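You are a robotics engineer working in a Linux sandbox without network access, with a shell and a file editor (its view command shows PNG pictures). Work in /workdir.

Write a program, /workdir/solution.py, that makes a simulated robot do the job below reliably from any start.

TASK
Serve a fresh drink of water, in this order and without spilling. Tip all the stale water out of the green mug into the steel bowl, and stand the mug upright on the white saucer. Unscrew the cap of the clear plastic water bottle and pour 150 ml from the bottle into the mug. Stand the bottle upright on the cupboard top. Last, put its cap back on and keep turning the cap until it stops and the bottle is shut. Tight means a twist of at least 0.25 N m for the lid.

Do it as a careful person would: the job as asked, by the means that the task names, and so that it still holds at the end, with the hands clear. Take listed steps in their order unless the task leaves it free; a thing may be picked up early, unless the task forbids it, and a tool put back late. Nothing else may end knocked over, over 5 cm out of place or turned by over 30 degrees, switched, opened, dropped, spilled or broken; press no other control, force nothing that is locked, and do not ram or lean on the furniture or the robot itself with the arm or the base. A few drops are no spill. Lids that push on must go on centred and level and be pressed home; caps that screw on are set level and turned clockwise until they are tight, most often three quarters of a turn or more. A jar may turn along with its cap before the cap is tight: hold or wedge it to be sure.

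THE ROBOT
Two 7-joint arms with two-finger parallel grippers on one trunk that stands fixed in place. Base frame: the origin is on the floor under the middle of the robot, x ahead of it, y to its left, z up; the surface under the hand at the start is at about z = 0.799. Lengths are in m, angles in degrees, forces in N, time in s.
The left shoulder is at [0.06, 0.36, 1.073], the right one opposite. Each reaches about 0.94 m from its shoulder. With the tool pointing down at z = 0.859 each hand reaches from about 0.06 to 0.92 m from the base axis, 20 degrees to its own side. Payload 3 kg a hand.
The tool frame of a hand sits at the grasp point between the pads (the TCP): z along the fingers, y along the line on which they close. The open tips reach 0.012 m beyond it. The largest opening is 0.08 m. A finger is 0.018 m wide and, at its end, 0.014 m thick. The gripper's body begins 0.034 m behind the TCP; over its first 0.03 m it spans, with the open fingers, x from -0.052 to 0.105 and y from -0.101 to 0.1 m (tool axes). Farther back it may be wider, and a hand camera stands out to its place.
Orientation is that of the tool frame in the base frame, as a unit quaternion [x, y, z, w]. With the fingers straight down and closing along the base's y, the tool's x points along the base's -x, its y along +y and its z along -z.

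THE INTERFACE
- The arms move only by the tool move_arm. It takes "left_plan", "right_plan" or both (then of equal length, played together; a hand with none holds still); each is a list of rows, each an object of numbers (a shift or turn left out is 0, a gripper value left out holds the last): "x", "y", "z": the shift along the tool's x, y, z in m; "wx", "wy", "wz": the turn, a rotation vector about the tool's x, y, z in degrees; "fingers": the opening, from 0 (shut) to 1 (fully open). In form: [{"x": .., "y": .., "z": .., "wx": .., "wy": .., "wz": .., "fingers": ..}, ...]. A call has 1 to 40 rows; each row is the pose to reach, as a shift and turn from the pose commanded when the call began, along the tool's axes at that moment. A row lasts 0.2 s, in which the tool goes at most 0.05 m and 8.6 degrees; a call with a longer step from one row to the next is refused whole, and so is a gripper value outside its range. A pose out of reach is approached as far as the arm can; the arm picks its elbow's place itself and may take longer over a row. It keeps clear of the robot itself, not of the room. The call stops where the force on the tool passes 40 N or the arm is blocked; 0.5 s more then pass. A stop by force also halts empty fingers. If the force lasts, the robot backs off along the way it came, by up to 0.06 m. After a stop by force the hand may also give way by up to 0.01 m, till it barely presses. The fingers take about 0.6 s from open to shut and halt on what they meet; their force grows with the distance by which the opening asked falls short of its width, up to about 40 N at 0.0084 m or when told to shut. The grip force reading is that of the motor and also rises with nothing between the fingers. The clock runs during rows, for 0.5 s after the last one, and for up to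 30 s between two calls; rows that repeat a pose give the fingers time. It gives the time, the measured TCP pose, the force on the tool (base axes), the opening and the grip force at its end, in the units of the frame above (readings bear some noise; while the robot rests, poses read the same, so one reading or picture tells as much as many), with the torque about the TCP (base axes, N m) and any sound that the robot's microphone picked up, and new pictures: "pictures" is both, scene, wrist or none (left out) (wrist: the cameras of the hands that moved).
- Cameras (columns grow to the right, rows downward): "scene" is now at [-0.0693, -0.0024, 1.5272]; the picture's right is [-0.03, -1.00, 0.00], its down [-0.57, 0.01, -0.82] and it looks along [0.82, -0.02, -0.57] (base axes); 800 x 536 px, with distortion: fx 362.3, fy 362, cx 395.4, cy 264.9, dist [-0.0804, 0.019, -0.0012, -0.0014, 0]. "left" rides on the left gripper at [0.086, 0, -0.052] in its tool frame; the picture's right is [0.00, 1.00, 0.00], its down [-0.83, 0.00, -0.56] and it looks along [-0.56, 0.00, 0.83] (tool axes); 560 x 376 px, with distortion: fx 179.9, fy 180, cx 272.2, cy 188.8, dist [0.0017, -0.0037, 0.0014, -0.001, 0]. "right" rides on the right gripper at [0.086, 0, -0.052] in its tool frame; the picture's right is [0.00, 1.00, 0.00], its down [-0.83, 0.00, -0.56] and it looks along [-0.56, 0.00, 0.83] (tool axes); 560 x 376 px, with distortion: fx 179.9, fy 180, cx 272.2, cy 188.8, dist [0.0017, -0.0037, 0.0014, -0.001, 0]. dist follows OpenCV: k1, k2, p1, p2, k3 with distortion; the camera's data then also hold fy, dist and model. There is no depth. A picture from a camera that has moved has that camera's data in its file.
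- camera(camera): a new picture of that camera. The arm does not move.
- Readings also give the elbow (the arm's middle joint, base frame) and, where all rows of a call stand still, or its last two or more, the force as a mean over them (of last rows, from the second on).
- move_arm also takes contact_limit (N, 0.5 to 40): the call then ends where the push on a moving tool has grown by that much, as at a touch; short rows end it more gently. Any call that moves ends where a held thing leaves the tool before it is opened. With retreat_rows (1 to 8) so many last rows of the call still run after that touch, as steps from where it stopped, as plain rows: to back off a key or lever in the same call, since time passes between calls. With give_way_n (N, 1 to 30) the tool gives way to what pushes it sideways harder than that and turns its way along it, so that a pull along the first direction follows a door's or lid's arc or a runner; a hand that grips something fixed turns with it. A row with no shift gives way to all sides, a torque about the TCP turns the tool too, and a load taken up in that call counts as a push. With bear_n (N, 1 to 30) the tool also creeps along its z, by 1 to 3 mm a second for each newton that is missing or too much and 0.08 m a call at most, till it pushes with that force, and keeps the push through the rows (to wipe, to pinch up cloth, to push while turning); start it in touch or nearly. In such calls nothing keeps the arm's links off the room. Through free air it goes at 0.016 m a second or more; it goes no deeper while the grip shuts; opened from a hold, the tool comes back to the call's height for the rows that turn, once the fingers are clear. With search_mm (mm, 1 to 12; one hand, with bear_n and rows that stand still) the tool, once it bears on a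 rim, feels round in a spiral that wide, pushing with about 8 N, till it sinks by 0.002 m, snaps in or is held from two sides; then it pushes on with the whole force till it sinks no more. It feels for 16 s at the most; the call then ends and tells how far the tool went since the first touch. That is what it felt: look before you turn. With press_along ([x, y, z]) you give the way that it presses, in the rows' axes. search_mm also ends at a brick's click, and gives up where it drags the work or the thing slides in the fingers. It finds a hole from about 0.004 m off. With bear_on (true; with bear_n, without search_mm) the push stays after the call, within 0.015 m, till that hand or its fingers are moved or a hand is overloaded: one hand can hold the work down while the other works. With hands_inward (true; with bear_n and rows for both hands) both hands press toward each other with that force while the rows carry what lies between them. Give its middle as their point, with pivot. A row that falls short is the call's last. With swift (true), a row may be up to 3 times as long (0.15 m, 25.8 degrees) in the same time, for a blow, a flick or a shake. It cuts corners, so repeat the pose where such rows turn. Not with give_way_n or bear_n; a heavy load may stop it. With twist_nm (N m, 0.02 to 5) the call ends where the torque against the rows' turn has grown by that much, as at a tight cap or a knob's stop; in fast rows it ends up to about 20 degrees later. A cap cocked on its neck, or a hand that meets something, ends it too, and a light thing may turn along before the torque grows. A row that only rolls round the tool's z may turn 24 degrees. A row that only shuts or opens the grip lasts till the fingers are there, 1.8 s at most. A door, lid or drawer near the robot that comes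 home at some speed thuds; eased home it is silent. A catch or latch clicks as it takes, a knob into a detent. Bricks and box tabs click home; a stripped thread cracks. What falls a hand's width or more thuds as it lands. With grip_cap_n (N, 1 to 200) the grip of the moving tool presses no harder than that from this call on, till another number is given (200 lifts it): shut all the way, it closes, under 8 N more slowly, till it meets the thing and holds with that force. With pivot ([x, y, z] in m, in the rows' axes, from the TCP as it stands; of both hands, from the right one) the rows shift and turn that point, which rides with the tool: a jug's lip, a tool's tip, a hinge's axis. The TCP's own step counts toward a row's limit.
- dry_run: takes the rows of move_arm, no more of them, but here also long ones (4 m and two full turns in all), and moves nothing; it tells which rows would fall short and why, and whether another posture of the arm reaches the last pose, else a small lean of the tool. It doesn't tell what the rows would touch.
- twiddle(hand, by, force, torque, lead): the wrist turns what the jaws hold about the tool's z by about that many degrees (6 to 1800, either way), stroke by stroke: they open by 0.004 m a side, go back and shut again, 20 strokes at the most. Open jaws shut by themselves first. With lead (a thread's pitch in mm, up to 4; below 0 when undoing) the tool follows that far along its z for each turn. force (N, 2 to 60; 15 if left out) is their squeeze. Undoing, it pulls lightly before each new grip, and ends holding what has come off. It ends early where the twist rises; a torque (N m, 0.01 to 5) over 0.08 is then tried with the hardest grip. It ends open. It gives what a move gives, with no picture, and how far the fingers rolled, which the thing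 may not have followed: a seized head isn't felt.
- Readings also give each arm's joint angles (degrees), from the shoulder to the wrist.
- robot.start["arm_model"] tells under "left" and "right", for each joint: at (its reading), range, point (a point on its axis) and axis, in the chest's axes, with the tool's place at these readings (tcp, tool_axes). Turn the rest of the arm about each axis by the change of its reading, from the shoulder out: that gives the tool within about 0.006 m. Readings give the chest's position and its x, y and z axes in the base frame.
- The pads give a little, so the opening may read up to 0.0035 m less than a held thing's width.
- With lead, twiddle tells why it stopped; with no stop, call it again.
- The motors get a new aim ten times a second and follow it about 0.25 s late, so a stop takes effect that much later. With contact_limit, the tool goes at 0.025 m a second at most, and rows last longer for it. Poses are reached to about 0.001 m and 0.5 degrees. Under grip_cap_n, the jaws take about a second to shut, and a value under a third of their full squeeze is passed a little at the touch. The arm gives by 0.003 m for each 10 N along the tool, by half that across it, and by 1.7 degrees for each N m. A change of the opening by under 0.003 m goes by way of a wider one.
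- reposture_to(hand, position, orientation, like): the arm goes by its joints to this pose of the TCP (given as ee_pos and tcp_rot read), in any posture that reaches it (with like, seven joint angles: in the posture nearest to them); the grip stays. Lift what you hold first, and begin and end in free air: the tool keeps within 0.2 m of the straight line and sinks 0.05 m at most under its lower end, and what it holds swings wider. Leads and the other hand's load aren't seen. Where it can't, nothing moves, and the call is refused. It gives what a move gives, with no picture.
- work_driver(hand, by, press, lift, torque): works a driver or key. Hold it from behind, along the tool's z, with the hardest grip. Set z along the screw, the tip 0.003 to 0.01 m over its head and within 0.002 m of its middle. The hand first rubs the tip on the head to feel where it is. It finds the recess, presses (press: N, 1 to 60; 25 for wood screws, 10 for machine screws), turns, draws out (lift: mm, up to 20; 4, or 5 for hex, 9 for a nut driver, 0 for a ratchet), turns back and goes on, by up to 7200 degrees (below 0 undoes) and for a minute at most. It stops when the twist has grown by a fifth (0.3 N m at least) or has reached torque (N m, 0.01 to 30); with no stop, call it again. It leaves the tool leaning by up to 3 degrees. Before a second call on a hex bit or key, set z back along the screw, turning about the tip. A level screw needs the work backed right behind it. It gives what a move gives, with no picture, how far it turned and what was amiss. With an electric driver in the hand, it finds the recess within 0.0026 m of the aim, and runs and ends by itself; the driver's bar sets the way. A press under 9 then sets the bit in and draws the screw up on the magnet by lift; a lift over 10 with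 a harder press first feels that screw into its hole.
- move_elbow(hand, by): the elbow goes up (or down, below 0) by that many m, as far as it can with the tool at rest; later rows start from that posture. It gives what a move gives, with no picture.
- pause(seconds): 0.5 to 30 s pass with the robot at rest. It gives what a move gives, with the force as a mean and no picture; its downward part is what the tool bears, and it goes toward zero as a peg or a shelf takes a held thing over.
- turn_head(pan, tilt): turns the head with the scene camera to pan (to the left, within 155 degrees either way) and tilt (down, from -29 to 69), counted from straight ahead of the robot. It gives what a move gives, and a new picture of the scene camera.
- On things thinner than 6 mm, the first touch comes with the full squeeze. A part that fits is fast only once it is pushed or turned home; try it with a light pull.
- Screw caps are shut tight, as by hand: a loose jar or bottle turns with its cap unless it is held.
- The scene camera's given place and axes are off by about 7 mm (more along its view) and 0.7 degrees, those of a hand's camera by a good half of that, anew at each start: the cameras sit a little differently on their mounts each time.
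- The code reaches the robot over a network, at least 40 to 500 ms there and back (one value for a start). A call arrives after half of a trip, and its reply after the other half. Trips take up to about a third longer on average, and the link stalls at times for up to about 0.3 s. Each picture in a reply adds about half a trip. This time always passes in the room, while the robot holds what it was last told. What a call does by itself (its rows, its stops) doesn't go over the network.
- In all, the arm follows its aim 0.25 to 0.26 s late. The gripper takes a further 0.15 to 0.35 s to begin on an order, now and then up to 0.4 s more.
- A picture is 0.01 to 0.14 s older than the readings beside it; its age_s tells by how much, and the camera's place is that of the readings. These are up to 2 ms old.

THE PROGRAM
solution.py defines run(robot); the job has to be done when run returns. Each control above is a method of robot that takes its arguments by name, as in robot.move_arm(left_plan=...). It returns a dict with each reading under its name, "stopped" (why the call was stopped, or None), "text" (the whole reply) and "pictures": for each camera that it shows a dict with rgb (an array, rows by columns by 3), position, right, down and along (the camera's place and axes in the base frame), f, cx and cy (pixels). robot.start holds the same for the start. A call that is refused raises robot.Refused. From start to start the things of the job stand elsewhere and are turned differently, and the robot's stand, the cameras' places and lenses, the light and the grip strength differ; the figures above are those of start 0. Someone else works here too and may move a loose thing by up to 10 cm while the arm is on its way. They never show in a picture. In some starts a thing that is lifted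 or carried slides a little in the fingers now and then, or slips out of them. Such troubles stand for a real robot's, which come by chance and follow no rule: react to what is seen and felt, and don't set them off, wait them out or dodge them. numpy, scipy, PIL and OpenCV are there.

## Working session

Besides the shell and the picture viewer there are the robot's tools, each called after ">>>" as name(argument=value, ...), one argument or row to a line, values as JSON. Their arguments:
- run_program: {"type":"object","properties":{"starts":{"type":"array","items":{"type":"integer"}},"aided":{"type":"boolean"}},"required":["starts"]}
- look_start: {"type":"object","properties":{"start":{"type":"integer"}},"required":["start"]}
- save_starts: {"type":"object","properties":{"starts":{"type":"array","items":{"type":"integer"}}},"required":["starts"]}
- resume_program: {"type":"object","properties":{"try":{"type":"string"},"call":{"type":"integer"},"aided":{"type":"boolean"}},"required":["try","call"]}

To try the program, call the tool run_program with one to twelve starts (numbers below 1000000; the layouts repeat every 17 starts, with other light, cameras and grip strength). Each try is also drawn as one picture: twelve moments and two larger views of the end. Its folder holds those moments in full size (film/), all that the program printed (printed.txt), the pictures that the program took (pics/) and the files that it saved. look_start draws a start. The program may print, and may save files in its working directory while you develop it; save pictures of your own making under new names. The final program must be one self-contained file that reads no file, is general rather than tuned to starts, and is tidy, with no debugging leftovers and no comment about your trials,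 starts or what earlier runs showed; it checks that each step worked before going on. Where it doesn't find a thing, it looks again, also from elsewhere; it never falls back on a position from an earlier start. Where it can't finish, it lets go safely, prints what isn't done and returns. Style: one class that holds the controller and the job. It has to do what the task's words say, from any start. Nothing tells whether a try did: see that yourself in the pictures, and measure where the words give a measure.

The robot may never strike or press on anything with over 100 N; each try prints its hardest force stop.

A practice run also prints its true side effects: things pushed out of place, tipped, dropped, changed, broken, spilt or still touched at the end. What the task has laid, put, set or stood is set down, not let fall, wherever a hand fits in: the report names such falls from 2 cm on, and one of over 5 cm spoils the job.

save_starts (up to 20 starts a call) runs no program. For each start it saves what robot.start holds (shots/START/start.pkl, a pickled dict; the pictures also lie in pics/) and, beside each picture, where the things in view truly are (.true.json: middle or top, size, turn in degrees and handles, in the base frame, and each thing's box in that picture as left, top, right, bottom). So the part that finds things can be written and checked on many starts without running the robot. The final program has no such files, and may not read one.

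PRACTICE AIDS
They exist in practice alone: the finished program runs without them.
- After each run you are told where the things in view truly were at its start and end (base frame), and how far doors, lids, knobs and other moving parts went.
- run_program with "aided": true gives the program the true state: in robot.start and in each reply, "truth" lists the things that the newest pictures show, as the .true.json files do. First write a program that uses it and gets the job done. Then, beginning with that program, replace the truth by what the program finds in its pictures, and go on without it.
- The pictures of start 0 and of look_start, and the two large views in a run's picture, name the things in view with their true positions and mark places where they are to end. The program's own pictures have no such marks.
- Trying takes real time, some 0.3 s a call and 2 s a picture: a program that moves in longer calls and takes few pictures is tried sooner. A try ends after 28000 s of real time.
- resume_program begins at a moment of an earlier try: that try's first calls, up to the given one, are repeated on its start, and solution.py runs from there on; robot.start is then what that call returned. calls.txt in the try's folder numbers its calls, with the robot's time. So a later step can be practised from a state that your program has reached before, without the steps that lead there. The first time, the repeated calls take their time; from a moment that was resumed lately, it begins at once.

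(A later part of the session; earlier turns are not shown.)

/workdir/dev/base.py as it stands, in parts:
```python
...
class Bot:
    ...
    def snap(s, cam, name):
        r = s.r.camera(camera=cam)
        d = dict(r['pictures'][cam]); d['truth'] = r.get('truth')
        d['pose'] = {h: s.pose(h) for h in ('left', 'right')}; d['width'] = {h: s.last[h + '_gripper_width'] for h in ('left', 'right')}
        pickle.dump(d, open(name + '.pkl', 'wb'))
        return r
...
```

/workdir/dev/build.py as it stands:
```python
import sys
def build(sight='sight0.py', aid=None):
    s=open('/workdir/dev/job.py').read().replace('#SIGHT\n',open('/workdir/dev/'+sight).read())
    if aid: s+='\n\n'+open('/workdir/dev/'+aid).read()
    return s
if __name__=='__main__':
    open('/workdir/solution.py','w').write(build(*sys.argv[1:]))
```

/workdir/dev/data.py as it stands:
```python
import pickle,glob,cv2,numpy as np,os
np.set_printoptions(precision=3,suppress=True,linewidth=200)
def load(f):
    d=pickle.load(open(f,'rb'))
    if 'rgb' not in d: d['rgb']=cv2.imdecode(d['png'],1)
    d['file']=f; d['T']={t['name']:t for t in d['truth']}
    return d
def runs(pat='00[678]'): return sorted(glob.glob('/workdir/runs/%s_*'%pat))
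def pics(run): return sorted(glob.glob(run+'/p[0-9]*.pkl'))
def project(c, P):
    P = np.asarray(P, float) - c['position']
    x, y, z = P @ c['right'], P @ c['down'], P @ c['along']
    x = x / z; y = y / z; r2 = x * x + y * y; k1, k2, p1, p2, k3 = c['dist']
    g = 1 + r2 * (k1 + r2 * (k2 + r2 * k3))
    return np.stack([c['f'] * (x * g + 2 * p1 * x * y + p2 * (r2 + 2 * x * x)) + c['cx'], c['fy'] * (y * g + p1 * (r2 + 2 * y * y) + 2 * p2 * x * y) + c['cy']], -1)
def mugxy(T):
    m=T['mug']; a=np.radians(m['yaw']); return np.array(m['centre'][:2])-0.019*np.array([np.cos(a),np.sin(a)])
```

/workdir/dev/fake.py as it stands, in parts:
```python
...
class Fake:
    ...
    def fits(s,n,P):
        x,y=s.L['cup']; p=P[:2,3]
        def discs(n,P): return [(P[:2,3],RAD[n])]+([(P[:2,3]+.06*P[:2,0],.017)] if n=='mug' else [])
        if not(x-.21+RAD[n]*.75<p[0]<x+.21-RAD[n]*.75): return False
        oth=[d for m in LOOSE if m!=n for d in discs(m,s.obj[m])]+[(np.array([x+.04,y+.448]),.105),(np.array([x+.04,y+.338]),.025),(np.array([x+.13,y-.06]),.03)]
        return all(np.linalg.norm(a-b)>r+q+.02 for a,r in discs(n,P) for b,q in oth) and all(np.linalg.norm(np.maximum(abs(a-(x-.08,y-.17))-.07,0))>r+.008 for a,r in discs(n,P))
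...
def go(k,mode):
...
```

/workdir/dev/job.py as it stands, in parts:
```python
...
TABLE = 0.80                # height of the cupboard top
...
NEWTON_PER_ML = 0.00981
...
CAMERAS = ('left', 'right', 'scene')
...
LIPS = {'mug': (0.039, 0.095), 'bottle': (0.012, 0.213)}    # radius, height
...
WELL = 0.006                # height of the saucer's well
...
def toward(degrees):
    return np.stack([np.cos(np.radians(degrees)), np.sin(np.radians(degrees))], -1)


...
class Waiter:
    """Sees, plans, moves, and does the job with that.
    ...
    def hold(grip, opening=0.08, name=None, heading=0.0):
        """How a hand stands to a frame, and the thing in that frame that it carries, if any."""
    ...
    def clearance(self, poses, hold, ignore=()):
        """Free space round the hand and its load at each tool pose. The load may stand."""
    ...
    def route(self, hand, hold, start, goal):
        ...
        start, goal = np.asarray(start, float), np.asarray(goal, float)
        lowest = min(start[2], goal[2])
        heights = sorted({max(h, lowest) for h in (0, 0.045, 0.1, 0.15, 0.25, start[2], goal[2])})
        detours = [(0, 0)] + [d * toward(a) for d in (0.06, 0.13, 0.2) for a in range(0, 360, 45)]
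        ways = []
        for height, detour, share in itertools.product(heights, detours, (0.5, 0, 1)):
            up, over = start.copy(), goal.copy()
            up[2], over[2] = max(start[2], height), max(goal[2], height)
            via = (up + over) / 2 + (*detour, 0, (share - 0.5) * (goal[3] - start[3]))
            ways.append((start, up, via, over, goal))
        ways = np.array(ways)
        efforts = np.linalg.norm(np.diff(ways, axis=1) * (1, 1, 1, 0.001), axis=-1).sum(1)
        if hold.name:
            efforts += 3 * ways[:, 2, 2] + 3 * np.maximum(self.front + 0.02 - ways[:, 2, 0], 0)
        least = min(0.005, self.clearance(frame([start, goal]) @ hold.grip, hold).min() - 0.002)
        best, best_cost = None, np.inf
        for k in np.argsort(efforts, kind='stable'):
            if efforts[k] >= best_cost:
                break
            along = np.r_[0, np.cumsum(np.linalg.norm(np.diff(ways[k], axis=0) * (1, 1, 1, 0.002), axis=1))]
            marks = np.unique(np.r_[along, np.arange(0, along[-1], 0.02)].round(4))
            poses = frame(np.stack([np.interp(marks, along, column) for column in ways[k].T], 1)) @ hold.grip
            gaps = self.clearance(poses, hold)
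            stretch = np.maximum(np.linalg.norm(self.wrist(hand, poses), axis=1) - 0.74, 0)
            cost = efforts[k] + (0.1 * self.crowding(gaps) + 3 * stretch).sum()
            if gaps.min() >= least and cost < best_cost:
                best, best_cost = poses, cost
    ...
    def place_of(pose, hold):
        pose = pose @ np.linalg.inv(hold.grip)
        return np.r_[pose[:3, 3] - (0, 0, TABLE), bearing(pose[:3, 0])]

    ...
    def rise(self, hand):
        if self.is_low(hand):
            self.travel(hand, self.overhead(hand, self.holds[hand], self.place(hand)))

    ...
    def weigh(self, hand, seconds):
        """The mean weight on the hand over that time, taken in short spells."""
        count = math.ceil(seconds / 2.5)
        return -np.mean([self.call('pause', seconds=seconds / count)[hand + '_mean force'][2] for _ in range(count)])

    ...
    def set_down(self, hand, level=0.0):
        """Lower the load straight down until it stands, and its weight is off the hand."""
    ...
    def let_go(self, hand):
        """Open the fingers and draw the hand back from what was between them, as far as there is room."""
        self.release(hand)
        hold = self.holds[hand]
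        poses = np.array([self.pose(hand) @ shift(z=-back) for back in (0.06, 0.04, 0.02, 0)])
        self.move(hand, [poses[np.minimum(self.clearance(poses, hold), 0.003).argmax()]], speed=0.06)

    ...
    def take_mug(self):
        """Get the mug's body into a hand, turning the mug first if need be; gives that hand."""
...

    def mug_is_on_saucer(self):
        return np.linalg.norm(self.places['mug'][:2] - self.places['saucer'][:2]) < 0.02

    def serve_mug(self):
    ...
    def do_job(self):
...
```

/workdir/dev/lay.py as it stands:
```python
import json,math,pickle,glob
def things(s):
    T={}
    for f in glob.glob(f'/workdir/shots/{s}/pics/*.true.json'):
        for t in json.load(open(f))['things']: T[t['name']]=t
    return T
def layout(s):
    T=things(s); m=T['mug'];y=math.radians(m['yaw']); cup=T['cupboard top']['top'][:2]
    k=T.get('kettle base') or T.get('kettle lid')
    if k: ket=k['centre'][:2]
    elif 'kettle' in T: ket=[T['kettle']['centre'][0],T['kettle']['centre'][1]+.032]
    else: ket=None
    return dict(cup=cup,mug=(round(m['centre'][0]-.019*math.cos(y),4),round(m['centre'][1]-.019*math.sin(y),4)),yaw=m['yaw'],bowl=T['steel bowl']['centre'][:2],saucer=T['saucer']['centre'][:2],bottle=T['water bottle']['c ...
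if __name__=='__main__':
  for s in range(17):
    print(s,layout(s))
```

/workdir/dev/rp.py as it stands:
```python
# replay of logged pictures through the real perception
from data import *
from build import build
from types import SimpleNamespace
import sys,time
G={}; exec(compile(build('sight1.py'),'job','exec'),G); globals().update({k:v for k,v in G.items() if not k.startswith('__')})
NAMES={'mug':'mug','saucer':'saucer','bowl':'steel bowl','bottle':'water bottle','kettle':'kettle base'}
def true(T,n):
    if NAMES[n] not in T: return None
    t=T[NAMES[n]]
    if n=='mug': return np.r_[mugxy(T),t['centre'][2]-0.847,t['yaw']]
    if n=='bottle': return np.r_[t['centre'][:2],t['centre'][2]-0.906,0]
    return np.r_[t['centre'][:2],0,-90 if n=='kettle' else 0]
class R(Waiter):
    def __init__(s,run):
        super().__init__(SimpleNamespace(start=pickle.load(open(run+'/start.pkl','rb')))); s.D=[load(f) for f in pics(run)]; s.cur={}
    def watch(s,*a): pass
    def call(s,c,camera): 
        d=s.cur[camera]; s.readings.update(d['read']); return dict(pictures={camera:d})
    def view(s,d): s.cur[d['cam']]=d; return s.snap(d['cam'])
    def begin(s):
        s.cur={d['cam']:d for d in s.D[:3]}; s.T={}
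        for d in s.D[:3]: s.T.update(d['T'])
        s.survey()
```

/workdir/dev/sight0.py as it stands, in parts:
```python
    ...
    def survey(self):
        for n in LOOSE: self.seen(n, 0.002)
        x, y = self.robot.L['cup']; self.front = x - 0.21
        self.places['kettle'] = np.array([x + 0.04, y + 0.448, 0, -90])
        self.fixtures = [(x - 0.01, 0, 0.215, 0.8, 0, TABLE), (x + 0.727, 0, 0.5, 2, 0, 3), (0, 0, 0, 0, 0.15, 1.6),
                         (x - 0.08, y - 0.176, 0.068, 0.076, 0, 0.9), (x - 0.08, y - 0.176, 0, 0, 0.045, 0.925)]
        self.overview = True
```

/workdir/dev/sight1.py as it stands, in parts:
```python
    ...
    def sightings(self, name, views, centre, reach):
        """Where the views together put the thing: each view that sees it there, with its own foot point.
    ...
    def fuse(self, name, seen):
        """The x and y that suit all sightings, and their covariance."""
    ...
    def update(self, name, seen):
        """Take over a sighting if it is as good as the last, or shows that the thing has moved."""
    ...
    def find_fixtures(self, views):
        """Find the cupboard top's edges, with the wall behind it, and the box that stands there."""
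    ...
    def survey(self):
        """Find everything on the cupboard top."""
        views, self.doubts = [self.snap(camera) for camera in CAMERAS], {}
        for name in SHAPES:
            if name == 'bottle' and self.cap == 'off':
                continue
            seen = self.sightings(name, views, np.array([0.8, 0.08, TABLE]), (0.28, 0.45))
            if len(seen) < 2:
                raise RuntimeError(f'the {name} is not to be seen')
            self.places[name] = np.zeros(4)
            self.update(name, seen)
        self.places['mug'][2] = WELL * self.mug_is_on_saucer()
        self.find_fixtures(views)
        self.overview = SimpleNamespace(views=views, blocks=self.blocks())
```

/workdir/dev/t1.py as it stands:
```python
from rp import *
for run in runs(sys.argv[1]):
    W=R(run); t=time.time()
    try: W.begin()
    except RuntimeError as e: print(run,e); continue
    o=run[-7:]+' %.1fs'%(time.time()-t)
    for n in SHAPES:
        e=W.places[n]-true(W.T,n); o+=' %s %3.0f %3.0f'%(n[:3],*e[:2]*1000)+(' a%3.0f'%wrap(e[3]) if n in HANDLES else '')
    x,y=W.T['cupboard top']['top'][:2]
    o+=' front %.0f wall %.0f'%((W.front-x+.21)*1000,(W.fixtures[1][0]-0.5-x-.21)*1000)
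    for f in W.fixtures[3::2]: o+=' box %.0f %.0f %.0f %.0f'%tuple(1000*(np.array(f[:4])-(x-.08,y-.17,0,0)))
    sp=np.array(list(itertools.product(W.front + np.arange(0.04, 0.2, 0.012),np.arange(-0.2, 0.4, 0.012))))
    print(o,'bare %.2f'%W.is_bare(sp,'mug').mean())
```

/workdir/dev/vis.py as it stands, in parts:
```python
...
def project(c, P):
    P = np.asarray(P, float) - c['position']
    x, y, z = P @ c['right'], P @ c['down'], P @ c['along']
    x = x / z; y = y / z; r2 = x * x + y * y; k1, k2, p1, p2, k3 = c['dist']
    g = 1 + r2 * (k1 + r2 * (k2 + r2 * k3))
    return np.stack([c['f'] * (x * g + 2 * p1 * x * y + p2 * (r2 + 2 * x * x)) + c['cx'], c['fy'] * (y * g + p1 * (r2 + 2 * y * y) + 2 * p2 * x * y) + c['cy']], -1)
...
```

```bash
cd /workdir/dev; export OMP_NUM_THREADS=1; cat > t16.py <<'E'
from rp import *
W=R('/workdir/runs/024_start115')
for k in range(0,12,3):
    ds=W.D[k:k+3]; W.cur={d['cam']:d for d in ds}; T={}
    for d in ds: T.update(d['T'])
    t=true(T,'mug'); print('true',t, T['mug'])
    views=[W.snap(c) for c in CAMERAS]
    for z in (0,WELL):
        seen=W.sightings('mug',views,np.array([0.8,0.08,TABLE+z]),(0.28,0.45))
        print(' z',z,[(v.camera,((f[:2]-t[:2])*1000).round(0),round(float(W.fits(v,'mug',f[None],0.001)[0]),2)) for v,f in seen], (W.fuse('mug',seen)[0]-t[:2])*1000)
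    print('  fit at truth',[(v.camera,v.position,round(float(W.fits(v,'mug',np.r_[t[:2],TABLE+WELL][None],0.001)[0]),2)) for v in views])
    ims=[]
    for v,d in zip(views,[W.cur[c] for c in CAMERAS]):
        im=d['rgb'].copy(); c=project(d,np.r_[t[:2],TABLE+0.05]); s=5
        x0,y0=int(c[0])-45,int(c[1])-45
        M=np.float32([[s,0,-x0*s],[0,s,-y0*s]]); im=cv2.warpAffine(im,M,(450,450))
        for a in range(0,360,10):
            p=project(d,np.r_[t[:2]+0.039*toward(a),TABLE+WELL+0.095]); cv2.circle(im,(int((p[0]-x0)*s),int((p[1]-y0)*s)),1,(255,0,0),-1)
        ims.append(im)
    cv2.imwrite('v/s%d.png'%k,np.hstack(ims)[...,::-1])
cv2.imwrite('v/s115.png',np.vstack([cv2.imread('v/s%d.png'%k) for k in (0,3)]))
E
python3 t16.py
```

```text
true [ 0.667 -0.211  0.007 16.   ] {'name': 'mug', 'centre': [0.685, -0.206, 0.854], 'size': [0.116, 0.078, 0.095], 'yaw': 16.0, 'tilt': 0, 'foot_top_z': [0.806, 0.901], 'handles': [[0.736, -0.191, 0.862]]}
 z 0 [('left', array([  2., -19.]), 1.11), ('scene', array([ 10., -18.]), 1.33)] [  2.702 -18.32 ]
 z 0.006 [('left', array([  2., -10.]), 1.07), ('scene', array([  3., -16.]), 1.35)] [  1.741 -11.781]
  fit at truth [('left', array([0.666, 0.417, 1.254]), 0.62), ('right', array([ 0.663, -0.291,  1.249]), 0.18), ('scene', array([-0.075,  0.005,  1.514]), 0.2)]
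true [ 0.667 -0.211  0.007 16.   ] {'name': 'mug', 'centre': [0.685, -0.206, 0.854], 'size': [0.116, 0.078, 0.095], 'yaw': 16.0, 'tilt': 0, 'foot_top_z': [0.806, 0.901], 'handles': [[0.736, -0.191, 0.862]]}
 z 0 [('left', array([  1., -24.]), 1.1), ('scene', array([ 10., -18.]), 1.3)] [  1.976 -20.184]
 z 0.006 [('left', array([  2., -12.]), 1.06), ('right', array([3., 1.]), 0.79), ('scene', array([  3., -16.]), 1.31)] [ 2.585 -0.538]
  fit at truth [('left', array([0.706, 0.547, 1.253]), 0.56), ('right', array([ 0.703, -0.42 ,  1.249]), 0.68), ('scene', array([-0.075,  0.005,  1.514]), 0.21)]
true [ 0.667 -0.211  0.007 16.   ] {'name': 'mug', 'centre': [0.685, -0.206, 0.854], 'size': [0.116, 0.078, 0.095], 'yaw': 16.0, 'tilt': 0, 'foot_top_z': [0.806, 0.901], 'handles': [[0.736, -0.191, 0.862]]}
 z 0 [('left', array([  1., -14.]), 1.09), ('scene', array([ 10., -18.]), 1.33)] [  1.23  -14.424]
 z 0.006 [('left', array([ 1., -7.]), 1.04), ('scene', array([  3., -16.]), 1.34)] [ 1.119 -8.718]
  fit at truth [('left', array([0.705, 0.285, 1.254]), 0.65), ('right', array([ 0.711, -0.312,  1.25 ]), 0.04), ('scene', array([-0.075,  0.005,  1.514]), 0.2)]
true [ 0.667 -0.211  0.007 16.   ] {'name': 'mug', 'centre': [0.685, -0.206, 0.854], 'size': [0.116, 0.078, 0.095], 'yaw': 16.0, 'tilt': 0, 'foot_top_z': [0.806, 0.901], 'handles': [[0.736, -0.191, 0.862]]}
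 z 0 [('left', array([  3., -25.]), 1.08), ('scene', array([ 10., -18.]), 1.32)] [  3.375 -20.752]
 z 0.006 [('left', array([  2., -12.]), 1.04), ('right', array([2., 2.]), 0.35), ('scene', array([  3., -16.]), 1.33)] [1.441 0.975]
  fit at truth [('left', array([0.646, 0.551, 1.254]), 0.51), ('right', array([ 0.643, -0.301,  1.25 ]), 0.23), ('scene', array([-0.075,  0.004,  1.514]), 0.21)]
```

View /workdir/dev/v/s115.png

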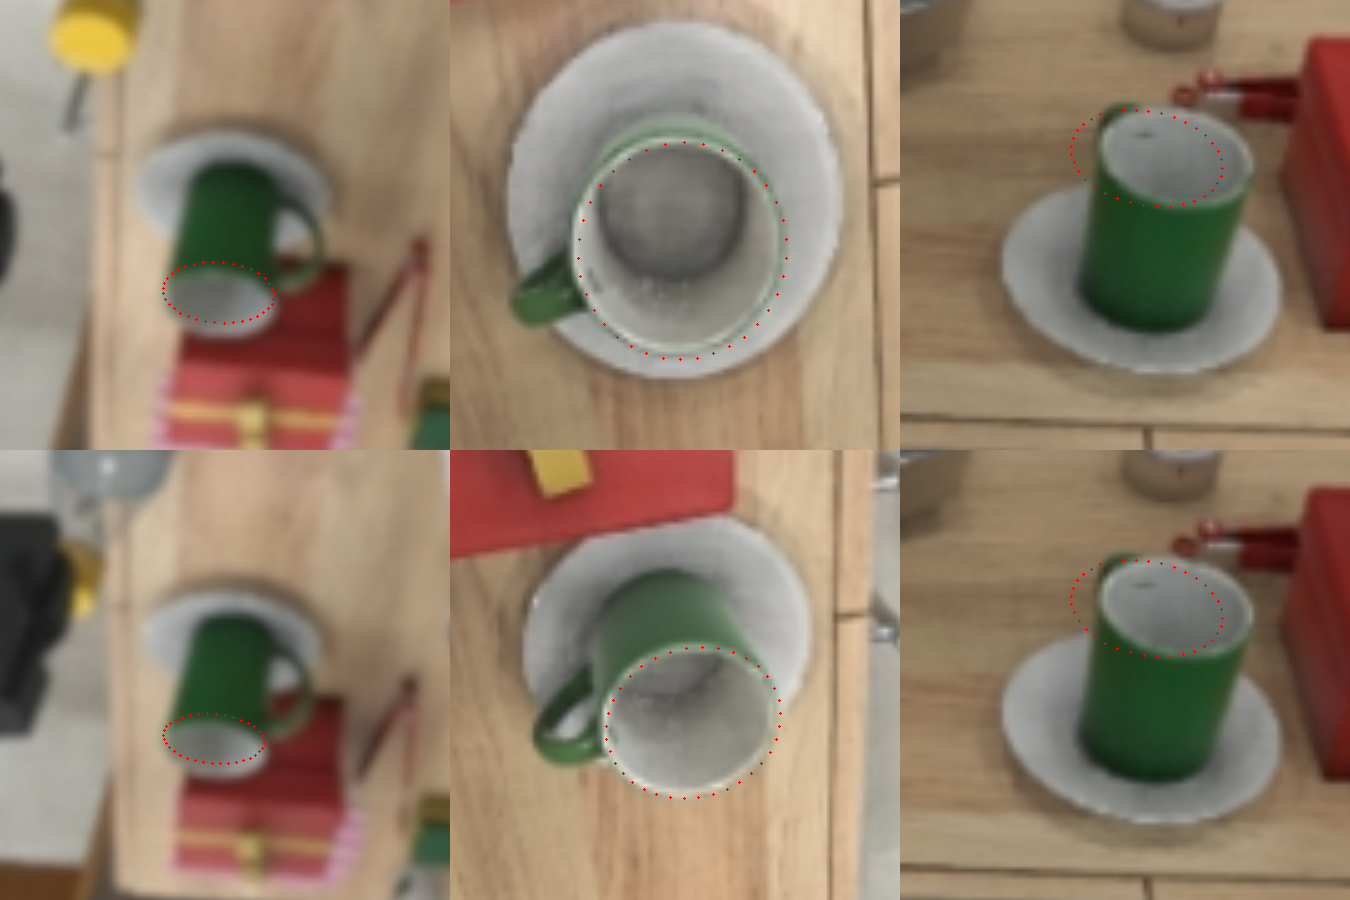

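```bash
cd /workdir/dev; cat fake.py; cat ../runs/023_start115/printed.txt; cat ../runs/023_start118/printed.txt
```

```text
import sys,pickle,time,math,numpy as np
from build import build
from lay import layout
from scipy.spatial.transform import Rotation
G={}; exec(compile(build('sight0.py'),'job','exec'),G); globals().update({k:v for k,v in G.items() if not k.startswith('__')})
np.set_printoptions(precision=3,suppress=True,linewidth=200)
RAD=dict(mug=.04,bottle=.033,bowl=.082,saucer=.076)
class Fake:
    class Refused(Exception): pass
    def __init__(s,k,mode,verbose=True):
        s.rng=np.random.default_rng(k); s.start=pickle.load(open(f'/workdir/shots/{k%17}/start.pkl','rb')); s.L=L=layout(k%17); s.v=verbose
        s.obj={n:frame((*L[n],0,L['yaw'] if n=='mug' else 0)) for n in LOOSE}
        s.q={h:np.radians([s.start[h+'_joint angles']]) for h in OTHER}; s.w={h:0.08 for h in OTHER}; s.held={h:None for h in OTHER}
        s.t=0; s.out=0; s.cap='tight'; s.minmargin=99; s.ev=[]; s.maxlift={}; s.mover=None; s.slides=0
        if 'r' in mode: s.shuffle()
        if 'm' in mode: s.mover=s.rng.choice(['mug','bottle','bottle','mug','saucer','bowl'])
        if 's' in mode: s.slides=2
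    def fits(s,n,P):
        x,y=s.L['cup']; p=P[:2,3]
        def discs(n,P): return [(P[:2,3],RAD[n])]+([(P[:2,3]+.06*P[:2,0],.017)] if n=='mug' else [])
        if not(x-.21+RAD[n]*.75<p[0]<x+.21-RAD[n]*.75): return False
        oth=[d for m in LOOSE if m!=n for d in discs(m,s.obj[m])]+[(np.array([x+.04,y+.448]),.105),(np.array([x+.04,y+.338]),.025),(np.array([x+.13,y-.06]),.03)]
        return all(np.linalg.norm(a-b)>r+q+.02 for a,r in discs(n,P) for b,q in oth) and all(np.linalg.norm(np.maximum(abs(a-(x-.08,y-.17))-.07,0))>r+.008 for a,r in discs(n,P))
    def shuffle(s):
        x,y=s.L['cup']; R=dict(mug=((.03,.2),(.1,.36)),bottle=((.025,.1),(.25,.52)),bowl=((.24,.36),(.07,.2)),saucer=((.06,.14),(-.02,.12)))
        for _ in range(3):
            for n in LOOSE:
                for _ in range(50):
                    P=frame((x-.21+s.rng.uniform(*R[n][0]),y+s.rng.uniform(*R[n][1]),0,s.rng.uniform(-180,180)))
                    if s.fits(n,P): s.obj[n]=P; break
    def pose(s,h): return s.W.forward(h,s.q[h])[0][0]
    def reply(s,stopped=None,**kw):
        r=dict(t=s.t,stopped=stopped,text='',pictures={},**kw)
        for h in OTHER:
            P=s.pose(h); r[h+'_ee_pos']=list(P[:3,3]); r[h+'_tcp_rot']=list(Rotation.from_matrix(P[:3,:3]).as_quat()); r[h+'_joint angles']=list(np.degrees(s.q[h][0])); r[h+'_gripper_width']=s.w[h]
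            r[h+'_mean force']=[0,0,-(4.1-s.out*.00981)+s.rng.normal(0,.16/kw.get('T',1)**.5) if s.held[h] else 0]
        return r
    def pause(s,seconds): s.t+=seconds; return s.reply(T=seconds)
    def twiddle(s,hand,by,**kw):
        s.t+=20; P=s.pose(hand)
        if by<0:
            for _ in range(80):
                if s.q[hand][0,6]<np.radians(-190): break
                P=P@turn('z',-5); s.q[hand],ok=s.W.solve(hand,P,s.q[hand],20)
            s.q[hand],ok=s.W.solve(hand,shift(z=0.008)@P,s.q[hand],20); s.cap='off'; return s.reply('it has come off')
        s.w[hand]=0.0475; s.cap='tight'; return s.reply('the twist at the wrist rose to the torque asked for')
    def reposture_to(s,hand,position,orientation,like):
        q0=s.q[hand]; s.q[hand]=np.radians([like]); s.t+=3.4
        Q=q0+np.linspace(0,1,20)[:,None]*(s.q[hand]-q0); T=s.W.forward(hand,Q)[0]
        g=min(s.W.clearance(T,s.W.hold(DOWNWARD)).min(),s.W.gap(*s.W.arm_spheres(hand,Q),s.W.blocks()).min())
        if s.v: print('   repo',hand,np.array(position),np.round(like),'gap %.3f'%g,'zmin %.3f'%T[:,2,3].min())
        if g<0.02: s.ev.append('repo gap %.3f'%g)
        return s.reply()
    def move_arm(s,left_plan=None,right_plan=None,contact_limit=None,**kw):
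        h='left' if left_plan else 'right'; plan=left_plan or right_plan; P0=s.pose(h); s.t+=0.7; assert 1<=len(plan)<=40
        prev=P0
        for row in plan:
            D=shift(*(row.get(k,0) for k in 'xyz')); D[:3,:3]=Rotation.from_rotvec([row.get('w'+k,0) for k in 'xyz'],degrees=True).as_matrix(); P=P0@D
            d=np.linalg.inv(prev)@P; prev=P
            assert np.linalg.norm(d[:3,3])<=0.05 and (np.degrees(Rotation.from_matrix(d[:3,:3]).magnitude())<=8.6 or set(row)=={'wz'})
            s.q[h],ok=s.W.solve(h,P,s.q[h],30); s.t+=0.2
            a=s.W.arms[h]; m=np.degrees(np.minimum(s.q[h]-a.low,a.high-s.q[h])); 
            if m.min()<s.minmargin: s.minmargin=m.min(); s.mj=(h,int(m.argmin())+1,round(s.t))
            if not ok[0]: s.ev.append('short %s t%.0f %s %s'%(h,s.t,P[:3,3],np.degrees(s.q[h][0]).round())); break
            if s.mover and np.linalg.norm(P[:3,3]-s.obj[s.mover][:3,3]-(0,0,.1))<0.22:
                for _ in range(30):
                    Q=shift(*s.rng.uniform(.04,.1)*toward(s.rng.uniform(0,360)))@s.obj[s.mover]
                    if s.fits(s.mover,Q): s.obj[s.mover]=Q; s.ev.append('moved %s %s'%(s.mover,Q[:2,3])); break
                s.mover=None
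            if 'fingers' in row:
                f=row['fingers']*0.08
                if f>0.001:
                    s.w[h]=f
                    if s.held[h]:
                        o=s.obj[s.held[h][0]]; lvl=0.006*(np.linalg.norm(o[:2,3]-s.obj['saucer'][:2,3])<.03)
                        if o[2,3]-TABLE>lvl+0.004: s.ev.append('DROP')
                        s.obj[s.held[h][0]]=frame(np.r_[o[:2,3],lvl,bearing(o[:3,0])]); s.held[h]=None
                else:
                    s.w[h]=0
                    for n in ('mug','bottle'):
                        o=s.obj[n]; r=P[:3,3]-o[:3,3]; rr=np.hypot(*r[:2])
                        if n=='bottle' and rr<0.01 and r[2]>0.2: s.w[h]=0.0305
                        elif rr<0.045 and r[2]<0.13: s.w[h]=0.06 if n=='bottle' else 0.078 if rr<0.015 else 0.006; s.held[h]=(n,np.linalg.inv(P)@o)
                    if s.v: print('   grip',h,s.w[h],P[:3,3],np.degrees(s.q[h][0]).round())
            if s.held[h]:
                n,rel=s.held[h]; o=s.obj[n]=P@rel; tilt=np.degrees(np.arccos(np.clip(o[2,2],-1,1)))
                if s.slides and tilt<1 and o[2,3]>TABLE+.024 and s.rng.random()<0.04:
                    s.slides-=1; z=s.rng.uniform(.005,.024); s.held[h]=(n,rel@shift(z=-z)); s.obj[n]=o@shift(z=-z); s.ev.append('slide %s %.0f'%(n,z*1000))
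                if tilt<1: s.maxlift[n]=max(s.maxlift.get(n,0),round(float(o[2,3]-TABLE),2))
                if n=='bottle': s.out=max(s.out,(tilt-77.2)*19)
                lvl=TABLE+(0.006 if np.linalg.norm(o[:2,3]-s.obj['saucer'][:2,3])<0.03 else 0)
                if contact_limit and o[2,3]<lvl and P[2,3]<P0[2,3]:
                    s.q[h],ok=s.W.solve(h,shift(z=lvl-o[2,3])@P,s.q[h],30); s.obj[n]=s.pose(h)@rel; 
                    if s.v: print('   down',n,s.obj[n][:3,3],'%.0f'%bearing(o[:3,0]),np.degrees(s.q[h][0]).round())
                    return s.reply('touch')
            if h=='right' and s.cap=='off' and contact_limit==4 and P[2,3]<1.023: return s.reply('touch')
            if h=='right' and s.cap=='loose' and contact_limit==8: return s.reply('touch')
        if 'twist_nm' in kw: s.cap='loose'
        return s.reply()
def go(k,mode):
    v='v' in mode; f=Fake(k,mode,v); W=Waiter(f); f.W=W; t=time.time()
    if v: print({n:(o[:2,3],round(bearing(o[:3,0]))) for n,o in f.obj.items()},f.L['cup'])
    G['print']=lambda *a: (v and print(*a),f.ev.append(' '.join(map(str,a))[8:]))
    W.do_job()
    ok=f.cap=='tight' and abs(f.out-147)<10 and np.linalg.norm(f.obj['mug'][:2,3]-f.obj['saucer'][:2,3])<.015 and not any(f.held.values())
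    ev=[e for i,e in enumerate(f.ev) if e not in f.ev[:i]]
    print(k,'ok' if ok else 'FAIL','cpu %.0f sim %.0f ml %.0f margin %.0f'%(time.time()-t,f.t,f.out,f.minmargin),list(f.maxlift.values()),len(f.ev),ev[:5],flush=True)
    return f,W
if __name__=='__main__':
    for k in map(int,sys.argv[2:]): go(k,sys.argv[1])
Trouble: the bottle has slid too far in the fingers
Trouble: the bottle has slid too far in the fingers
By its weight, the bottle has given 151 ml.
Trouble: the mug slipped out of the fingers
Trouble: the mug is not to be seen
Trouble: the mug is not to be seen
Trouble: the mug is not to be seen
Trouble: the mug is not to be seen
Trouble: the mug is not to be seen
Trouble: the mug is not to be seen
Trouble: the mug is not to be seen
Trouble: the mug is not to be seen
Trouble: the mug is not to be seen
Not done: the mug is not emptied; the mug is not on the saucer; the drink is not poured
```

```bash
cd /workdir/dev; export OMP_NUM_THREADS=1; cp job.py job_v4.py; cp sight1.py sight1_v4.py; python3 - <<'E'
s=open('sight1.py').read()
old=s[s.index('        views, self.doubts = [self.snap(camera) for camera in CAMERAS], {}'):s.index('        self.find_fixtures(views)\n')]
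new='''        def find(name, level):
            seen = self.sightings(name, views, np.array([0.8, 0.08, TABLE + level]), (0.28, 0.45))
            if len(seen) < 2:
                raise RuntimeError(f'the {name} is not to be seen')
            self.places[name] = np.array([0.0, 0.0, level, 0.0])
            self.doubts.pop(name, None)
            self.update(name, seen)

        views = [self.snap(camera) for camera in CAMERAS]
        if self.cap != 'off':
            find('bottle', 0)
        for name in ('kettle', 'bowl', 'saucer', 'mug'):
            find(name, 0)
        if self.mug_is_on_saucer(leeway=0.07):
            find('mug', WELL)
'''
open('sight1.py','w').write(s.replace(old,new))
s=open('job.py').read()
s=s.replace('''    def mug_is_on_saucer(self):
        return np.linalg.norm(self.places['mug'][:2] - self.places['saucer'][:2]) < 0.02
''','''    def mug_is_on_saucer(self, leeway=0.03):
        return np.linalg.norm(self.places['mug'][:2] - self.places['saucer'][:2]) < leeway
''')
s=s.replace('''            via = (up + over) / 2 + (*detour, 0, (share - 0.5) * (goal[3] - start[3]))
            ways.append((start, up, via, over, goal))
        ways = np.array(ways)
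        efforts = np.linalg.norm(np.diff(ways, axis=1) * (1, 1, 1, 0.001), axis=-1).sum(1)
        if hold.name:
            efforts += 3 * ways[:, 2, 2] + 3 * np.maximum(self.front + 0.02 - ways[:, 2, 0], 0)
''','''            via = (up + over) / 2 + (*detour, 0, (share - 0.5) * (goal[3] - start[3]))
            if hold.name in LIPS:
                via[2] = height
            ways.append((start, up, via, over, goal))
        ways = np.array(ways)
        legs = np.linalg.norm(np.diff(ways, axis=1) * (1, 1, 1, 0.001), axis=-1)
        efforts = legs.sum(1)
        if hold.name:
            efforts += 10 * (legs * (ways[:, 1:, 2] + ways[:, :-1, 2] - 2 * lowest)).sum(1) \\
                + 3 * ways[:, 2, 2] + 3 * np.maximum(self.front + 0.02 - ways[:, 2, 0], 0)
''')
open('job.py','w').write(s)
E
cat > t17.py <<'E'
from rp import *
W=R('/workdir/runs/024_start115')
for k in range(0,12,3):
    ds=W.D[k:k+3]; W.cur={d['cam']:d for d in ds}; T={}
    for d in ds: T.update(d['T'])
    W.survey()
    print([(n,((W.places[n]-true(T,n))*(1000,1000,1000,1)).round()) for n in ('mug','saucer','bottle')],W.mug_is_on_saucer())
E
python3 t17.py; python3 t1.py 014; cat sight0.py
```

```text
[('mug', array([  2., -12.,  -1.,   2.])), ('saucer', array([-1., -2.,  0.,  0.])), ('bottle', array([ 0., -4.,  0.,  0.]))] True
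[('mug', array([ 3., -1., -1., -1.])), ('saucer', array([-0., -1.,  0.,  0.])), ('bottle', array([ 1., -3.,  0.,  0.]))] True
[('mug', array([ 1., -9., -1., -1.])), ('saucer', array([-1., -2.,  0.,  0.])), ('bottle', array([ 2., -2.,  0.,  0.]))] True
[('mug', array([ 1.,  1., -1., -1.])), ('saucer', array([-1., -2.,  0.,  0.])), ('bottle', array([ 0., -5.,  0.,  0.]))] True
start42 1.7s mug  -1   3 a  0 bot  -0   0 bow   0   2 sau   0   1 ket  -0   1 a  6 front 1 wall 17 box -1 -8 66 76 bare 1.00
start47 1.8s mug   1   1 a  1 bot  -1  -2 bow   1   1 sau   0  -1 ket  -2  -1 a  6 front -3 wall 17 box -1 -12 66 78 bare 1.00
start50 1.8s mug  -1   0 a  1 bot  -0  -1 bow  -1   1 sau   0   0 ket  -0  -2 a  6 front 1 wall 17 box 3 -10 66 78 bare 1.00
start51 1.7s mug  -3  -0 a  3 bot  -1  -2 bow  -2   0 sau  -1  -1 ket  -1  -1 a 12 front 1 wall 17 box 1 0 64 70 bare 1.00
start52 1.8s mug   3   0 a -2 bot   2   1 bow   2   0 sau   3   0 ket   2  -1 a  0 front 5 wall 21 box 5 -8 68 76 bare 1.00
start53 1.8s mug   1   4 a  1 bot   0   2 bow   3   8 sau   3   3 ket  -0   3 a  0 front 1 wall 21 box 7 0 66 68 bare 1.00
start54 1.8s mug   2   1 a -1 bot  -0   0 bow   0   2 sau  -1   0 ket  -0   0 a  3 front 1 wall 17 box 3 -6 66 74 bare 1.00
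start55 1.8s mug  -1   1 a -1 bot   1  -0 bow   2  -0 sau   2   0 ket  -1   1 a  0 front 1 wall 21 box 1 -10 68 78 bare 1.00
start56 1.8s mug  -4   0 a  0 bot  -2   1 bow  -2  -1 sau  -3   1 ket  -2  -2 a  0 front -3 wall 13 box -7 -12 68 80 bare 1.00
start57 1.8s mug   3   1 a  1 bot  -0  -0 bow   2  -1 sau   2   0 ket   1  -2 a -3 front 1 wall 21 box 3 2 66 68 bare 1.00
start58 1.8s mug  -4   3 a  0 bot  -2   3 bow  -1   3 sau  -1   3 ket  -3   1 a  0 front 1 wall 17 box -3 -6 64 74 bare 1.00
    # stand-in for the fake robot
    def seen(self, n, sigma):
        F = self.robot; o = F.obj[n]
        self.places[n] = np.r_[o[:2, 3] + F.rng.normal(0, sigma, 2), o[2, 3] - TABLE, bearing(o[:3, 0]) + F.rng.normal(0, 2) if n == 'mug' else self.places.get(n, np.zeros(4))[3]]
    def look(self, cameras, wanted=None):
        for n in LOOSE:
            if self.carried(n): continue
            d = min(np.linalg.norm(self.pose(c)[:3, 3] - self.robot.obj[n][:3, 3]) for c in cameras)
            if n == wanted and d < 0.16 or np.linalg.norm(self.places[n][:2] - self.robot.obj[n][:2, 3]) > 0.012: self.seen(n, 0.005 * d)
        return True
    def seat(self, hand, guess, reach, margin=0):
        o = self.robot.obj[self.holds[hand].name]
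        return (self.holds[hand].grip @ np.linalg.inv(self.pose(hand)) @ o)[:3, 3]
    def bottle_top(self):
        return self.robot.obj['bottle'][:2, 3].copy()
    def is_bare(self, spots, name):
        return np.ones(len(spots), bool)
    def survey(self):
        for n in LOOSE: self.seen(n, 0.002)
        x, y = self.robot.L['cup']; self.front = x - 0.21
        self.places['kettle'] = np.array([x + 0.04, y + 0.448, 0, -90])
        self.fixtures = [(x - 0.01, 0, 0.215, 0.8, 0, TABLE), (x + 0.727, 0, 0.5, 2, 0, 3), (0, 0, 0, 0, 0.15, 1.6),
                         (x - 0.08, y - 0.176, 0.068, 0.076, 0, 0.9), (x - 0.08, y - 0.176, 0, 0, 0.045, 0.925)]
        self.overview = True
```

```bash
cd /workdir/dev; export OMP_NUM_THREADS=1; python3 - <<'E'
s=open('sight1.py').read()
s=s.replace('''        views = [self.snap(camera) for camera in CAMERAS]
        if self.cap != 'off':''','''        views, self.doubts = [self.snap(camera) for camera in CAMERAS], {}
        if self.cap != 'off':''')
open('sight1.py','w').write(s)
E
cat > t18.py <<'E'
import sys,build as B
if sys.argv[1]=='old':
    B.build=lambda s: open('job_v4.py').read().replace('#SIGHT\n',open(s).read())
from fake import *
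orig=Waiter.carry
def carry(self,hand,goals):
    f0=self.follow
    def f(h,way,**k):
        hold=self.holds[h]; P=np.array([self.place_of(p,hold) for p in way]); d=np.linalg.norm(np.diff(P[:,:3],axis=0),axis=1)
        L.append('%s %.0f/%.0f h%.0f g%.0f'%(hold.name[0],100*d[P[1:,2]>0.042].sum(),100*d.sum(),100*P[:,2].max(),1000*self.clearance(way,hold).min()))
        f0(h,way,**k)
    self.follow=f
    try: return orig(self,hand,goals)
    finally: del self.follow
Waiter.carry=carry
for k in range(17):
    L=[]; go(k,'q'); print('     ',' | '.join(L),flush=True)
E
(python3 t18.py old > o18.txt 2>&1 &) ; timeout 560 python3 t18.py new > n18.txt 2>&1; sleep 5; paste -d'\n' o18.txt n18.txt
```

```text
0 ok cpu 4 sim 598 ml 150 margin 8 [0.1, 0.05] 1 ['eight, the bottle has given 146 ml.']
0 ok cpu 4 sim 599 ml 150 margin 5 [0.1, 0.05] 1 ['eight, the bottle has given 146 ml.']
      m 0/1 h3 g19 | m 29/29 h9 g11 | m 24/25 h10 g13 | b 0/10 h2 g53 | b 9/26 h5 g36 | b 8/26 h5 g36
      m 0/1 h3 g19 | m 36/36 h9 g6 | m 31/32 h10 g8 | b 0/10 h2 g53 | b 5/27 h5 g32 | b 4/27 h5 g33
1 ok cpu 2 sim 565 ml 145 margin 12 [0.1, 0.05] 1 ['eight, the bottle has given 145 ml.']
1 ok cpu 2 sim 566 ml 145 margin 12 [0.1, 0.05] 1 ['eight, the bottle has given 145 ml.']
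      m 0/0 h3 g47 | m 32/34 h9 g11 | m 22/23 h10 g12 | b 0/19 h2 g53 | b 11/31 h5 g25 | b 8/31 h5 g25
      m 0/0 h3 g47 | m 35/35 h9 g6 | m 28/29 h10 g8 | b 0/19 h2 g53 | b 5/30 h5 g28 | b 2/30 h5 g28
2 ok cpu 3 sim 609 ml 149 margin 10 [0.1, 0.05] 1 ['eight, the bottle has given 148 ml.']
2 ok cpu 4 sim 610 ml 149 margin 7 [0.1, 0.05] 1 ['eight, the bottle has given 148 ml.']
      m 0/2 h3 g27 | m 27/27 h10 g24 | m 26/26 h10 g18 | b 0/18 h2 g18 | b 10/29 h5 g20 | b 8/29 h5 g20
      m 0/2 h3 g27 | m 35/35 h9 g10 | m 26/27 h10 g13 | b 0/18 h2 g18 | b 6/30 h5 g33 | b 4/30 h5 g33
3 ok cpu 3 sim 568 ml 144 margin 12 [0.1, 0.05] 1 ['eight, the bottle has given 150 ml.']
3 ok cpu 3 sim 569 ml 144 margin 6 [0.1, 0.05] 1 ['eight, the bottle has given 150 ml.']
      m 40/40 h10 g24 | m 23/24 h10 g14 | b 0/29 h2 g28 | b 11/31 h5 g25 | b 8/31 h5 g25
      m 54/54 h9 g10 | m 24/24 h10 g5 | b 0/29 h2 g28 | b 5/30 h5 g28 | b 2/30 h5 g29
4 ok cpu 2 sim 597 ml 144 margin 8 [0.1, 0.05] 1 ['eight, the bottle has given 147 ml.']
4 ok cpu 2 sim 597 ml 144 margin 8 [0.1, 0.05] 1 ['eight, the bottle has given 147 ml.']
      m 0/1 h2 g26 | m 28/28 h10 g24 | m 21/23 h10 g21 | b 0/11 h2 g50 | b 11/31 h5 g25 | b 8/31 h5 g24
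      m 0/1 h2 g26 | m 27/27 h9 g24 | m 22/23 h10 g21 | b 0/11 h2 g50 | b 5/30 h5 g28 | b 2/30 h5 g27
5 ok cpu 3 sim 599 ml 144 margin 3 [0.1, 0.05] 1 ['eight, the bottle has given 148 ml.']
5 ok cpu 3 sim 599 ml 144 margin 4 [0.1, 0.05] 1 ['eight, the bottle has given 148 ml.']
      m 0/5 h3 g22 | m 22/26 h9 g12 | m 25/26 h10 g18 | b 0/4 h2 g45 | b 11/31 h5 g25 | b 8/31 h5 g25
      m 0/5 h3 g22 | m 27/27 h9 g8 | m 26/26 h10 g13 | b 0/4 h2 g45 | b 5/30 h5 g28 | b 2/30 h5 g28
6 ok cpu 3 sim 532 ml 143 margin 7 [0.1, 0.05] 1 ['eight, the bottle has given 145 ml.']
6 ok cpu 2 sim 533 ml 143 margin 6 [0.1, 0.05] 1 ['eight, the bottle has given 145 ml.']
      m 43/43 h10 g24 | m 24/26 h10 g21 | b 0/24 h2 g27 | b 8/24 h5 g22 | b 8/24 h5 g23
      m 42/42 h9 g6 | m 24/26 h10 g21 | b 0/24 h2 g27 | b 7/30 h5 g27 | b 4/30 h5 g27
7 ok cpu 10 sim 606 ml 149 margin 8 [0.25, 0.05] 1 ['eight, the bottle has given 153 ml.']
7 ok cpu 6 sim 603 ml 149 margin 5 [0.1, 0.05] 1 ['eight, the bottle has given 153 ml.']
      m 0/26 h3 g12 | m 81/81 h25 g24 | m 26/27 h10 g13 | b 0/4 h2 g53 | b 10/30 h5 g20 | b 8/30 h5 g20
      m 44/47 h10 g6 | m 39/39 h9 g8 | m 30/30 h10 g9 | b 0/4 h2 g53 | b 7/30 h5 g31 | b 4/30 h5 g31
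8 ok cpu 4 sim 576 ml 149 margin 8 [0.1, 0.05] 1 ['eight, the bottle has given 147 ml.']
8 ok cpu 4 sim 576 ml 149 margin 8 [0.1, 0.05] 1 ['eight, the bottle has given 147 ml.']
      m 0/0 h3 g47 | m 32/32 h9 g24 | m 24/25 h10 g13 | b 0/27 h2 g52 | b 11/31 h5 g25 | b 8/31 h5 g25
      m 0/0 h3 g47 | m 31/31 h9 g24 | m 29/30 h10 g8 | b 0/27 h2 g52 | b 5/30 h5 g28 | b 2/30 h5 g28
9 ok cpu 2 sim 556 ml 143 margin 6 [0.1, 0.05] 1 ['eight, the bottle has given 141 ml.']
9 ok cpu 2 sim 557 ml 143 margin 6 [0.1, 0.05] 1 ['eight, the bottle has given 141 ml.']
      m 23/25 h5 g22 | m 24/24 h9 g24 | m 20/20 h10 g14 | b 0/21 h2 g33 | b 8/24 h5 g33 | b 6/24 h5 g33
      m 23/25 h5 g22 | m 24/24 h9 g24 | m 21/22 h10 g5 | b 0/21 h2 g33 | b 4/24 h5 g29 | b 2/24 h5 g29
10 ok cpu 2 sim 639 ml 151 margin 11 [0.1, 0.05] 1 ['eight, the bottle has given 153 ml.']
10 ok cpu 3 sim 640 ml 151 margin 11 [0.1, 0.05] 1 ['eight, the bottle has given 153 ml.']
      m 0/0 h2 g49 | m 33/33 h10 g24 | m 24/25 h10 g12 | b 0/23 h2 g23 | b 31/31 h5 g26 | b 29/31 h5 g26
      m 0/0 h2 g49 | m 38/38 h9 g6 | m 30/30 h10 g8 | b 0/23 h2 g23 | b 6/30 h5 g27 | b 4/30 h5 g27
11 ok cpu 2 sim 568 ml 150 margin 8 [0.1, 0.05] 1 ['eight, the bottle has given 146 ml.']
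11 ok cpu 2 sim 569 ml 150 margin 8 [0.1, 0.05] 1 ['eight, the bottle has given 146 ml.']
      m 33/33 h9 g15 | m 21/21 h10 g12 | b 0/21 h2 g52 | b 9/27 h5 g35 | b 8/27 h5 g35
      m 33/33 h9 g6 | m 24/25 h10 g21 | b 0/21 h2 g52 | b 5/27 h5 g31 | b 4/27 h5 g32
12 ok cpu 5 sim 604 ml 148 margin 6 [0.1, 0.05] 1 ['eight, the bottle has given 150 ml.']
12 ok cpu 5 sim 605 ml 148 margin 6 [0.1, 0.05] 1 ['eight, the bottle has given 150 ml.']
      m 0/1 h2 g55 | m 33/35 h9 g12 | m 22/22 h10 g21 | b 0/34 h2 g27 | b 6/24 h5 g30 | b 4/24 h5 g30
      m 0/1 h2 g55 | m 36/36 h9 g6 | m 22/22 h10 g21 | b 0/34 h2 g27 | b 5/24 h5 g26 | b 2/24 h5 g25
13 ok cpu 2 sim 585 ml 143 margin 5 [0.1, 0.05] 1 ['eight, the bottle has given 143 ml.']
13 ok cpu 3 sim 585 ml 143 margin 8 [0.1, 0.05] 1 ['eight, the bottle has given 143 ml.']
      m 32/32 h10 g24 | m 24/26 h10 g14 | b 0/9 h2 g51 | b 11/35 h5 g29 | b 10/35 h5 g28
      m 33/33 h9 g5 | m 30/31 h10 g8 | b 0/9 h2 g51 | b 7/35 h5 g25 | b 4/35 h5 g24
14 ok cpu 3 sim 604 ml 144 margin 7 [0.1, 0.05] 1 ['eight, the bottle has given 146 ml.']
14 ok cpu 3 sim 604 ml 144 margin 7 [0.1, 0.05] 1 ['eight, the bottle has given 146 ml.']
      m 0/1 h2 g26 | m 32/32 h10 g24 | m 26/28 h10 g15 | b 0/33 h2 g33 | b 26/26 h5 g14 | b 24/26 h5 g14
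      m 0/1 h2 g26 | m 31/31 h9 g24 | m 27/27 h10 g7 | b 0/33 h2 g33 | b 4/26 h5 g18 | b 4/26 h5 g18
15 ok cpu 5 sim 609 ml 152 margin 2 [0.1, 0.05] 2 [' the mug still cannot be gripped from the side', 'eight, the bottle has given 150 ml.']
15 ok cpu 4 sim 620 ml 149 margin 5 [0.1, 0.05] 1 ['eight, the bottle has given 149 ml.']
      m 0/1 h2 g12 | m 26/26 h10 g20 | m 24/24 h10 g13 | b 0/7 h2 g53 | b 11/31 h5 g25 | b 8/31 h5 g25
      m 0/1 h2 g12 | m 25/25 h9 g24 | m 30/31 h10 g8 | b 0/7 h2 g53 | b 5/30 h5 g27 | b 2/30 h5 g27
16 ok cpu 3 sim 561 ml 148 margin 6 [0.1, 0.05] 1 ['eight, the bottle has given 144 ml.']
16 ok cpu 3 sim 562 ml 148 margin 6 [0.1, 0.05] 1 ['eight, the bottle has given 144 ml.']
      m 0/3 h2 g24 | m 34/34 h9 g15 | m 22/23 h10 g12 | b 0/6 h2 g53 | b 8/28 h5 g34 | b 6/28 h5 g34
      m 0/3 h2 g24 | m 33/33 h9 g7 | m 29/30 h10 g7 | b 0/6 h2 g53 | b 4/28 h5 g29 | b 2/28 h5 g29
```

```bash
cd /workdir/dev; export OMP_NUM_THREADS=1; python3 - <<'E'
s=open('job_v4.py').read()
s=s.replace('''    def mug_is_on_saucer(self):
        return np.linalg.norm(self.places['mug'][:2] - self.places['saucer'][:2]) < 0.02
''','''    def mug_is_on_saucer(self, leeway=0.03):
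        return np.linalg.norm(self.places['mug'][:2] - self.places['saucer'][:2]) < leeway
''')
open('job.py','w').write(s)
E
python3 t17.py; python3 build.py sight1.py; cp ../solution.py good_v5.py; diff good_v4.py good_v5.py
cat > probe_mug.py <<'E'
class Probe(Waiter):
    def empty_mug(self, hand):
        super().empty_mug(hand)
        self.empty = self.weigh(hand, 80)
        print('empty mug', hand, self.empty)

    def survey(self):
        super().survey()
        print('survey', self.readings['t'], self.places['mug'].round(3), self.places['saucer'].round(3))


def run(robot):
    w = Probe(robot)
    w.do_job()
    print('job ended at', w.readings['t'])
    try:
        hand = w.take_mug()
        full = w.weigh(hand, 80)
        print('full mug', hand, full, 'ml', (full - w.empty) / NEWTON_PER_ML)
        w.set_down(hand, WELL)
        w.let_go(hand)
        w.rise(hand)
    except RuntimeError as e:
        print('probe', e)
E
python3 build.py sight1.py probe_mug.py
```

```text
[('mug', array([  2., -12.,  -1.,   2.])), ('saucer', array([-1., -2.,  0.,  0.])), ('bottle', array([ 0., -4.,  0.,  0.]))] True
[('mug', array([ 3., -1., -1., -1.])), ('saucer', array([-0., -1.,  0.,  0.])), ('bottle', array([ 1., -3.,  0.,  0.]))] True
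[('mug', array([ 1., -9., -1., -1.])), ('saucer', array([-1., -2.,  0.,  0.])), ('bottle', array([ 2., -2.,  0.,  0.]))] True
[('mug', array([ 1.,  1., -1., -1.])), ('saucer', array([-1., -2.,  0.,  0.])), ('bottle', array([ 0., -5.,  0.,  0.]))] True
792,796c792,793
<         views, self.doubts = [self.snap(camera) for camera in CAMERAS], {}
<         for name in SHAPES:
<             if name == 'bottle' and self.cap == 'off':
<                 continue
<             seen = self.sightings(name, views, np.array([0.8, 0.08, TABLE]), (0.28, 0.45))
---
>         def find(name, level):
>             seen = self.sightings(name, views, np.array([0.8, 0.08, TABLE + level]), (0.28, 0.45))
799c796,797
<             self.places[name] = np.zeros(4)
---
>             self.places[name] = np.array([0.0, 0.0, level, 0.0])
>             self.doubts.pop(name, None)
801c799,806
<         self.places['mug'][2] = WELL * self.mug_is_on_saucer()
---
> 
>         views, self.doubts = [self.snap(camera) for camera in CAMERAS], {}
>         if self.cap != 'off':
>             find('bottle', 0)
>         for name in ('kettle', 'bowl', 'saucer', 'mug'):
>             find(name, 0)
>         if self.mug_is_on_saucer(leeway=0.07):
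>             find('mug', WELL)
1142,1143c1147,1148
<     def mug_is_on_saucer(self):
<         return np.linalg.norm(self.places['mug'][:2] - self.places['saucer'][:2]) < 0.02
---
>     def mug_is_on_saucer(self, leeway=0.03):
>         return np.linalg.norm(self.places['mug'][:2] - self.places['saucer'][:2]) < leeway
```

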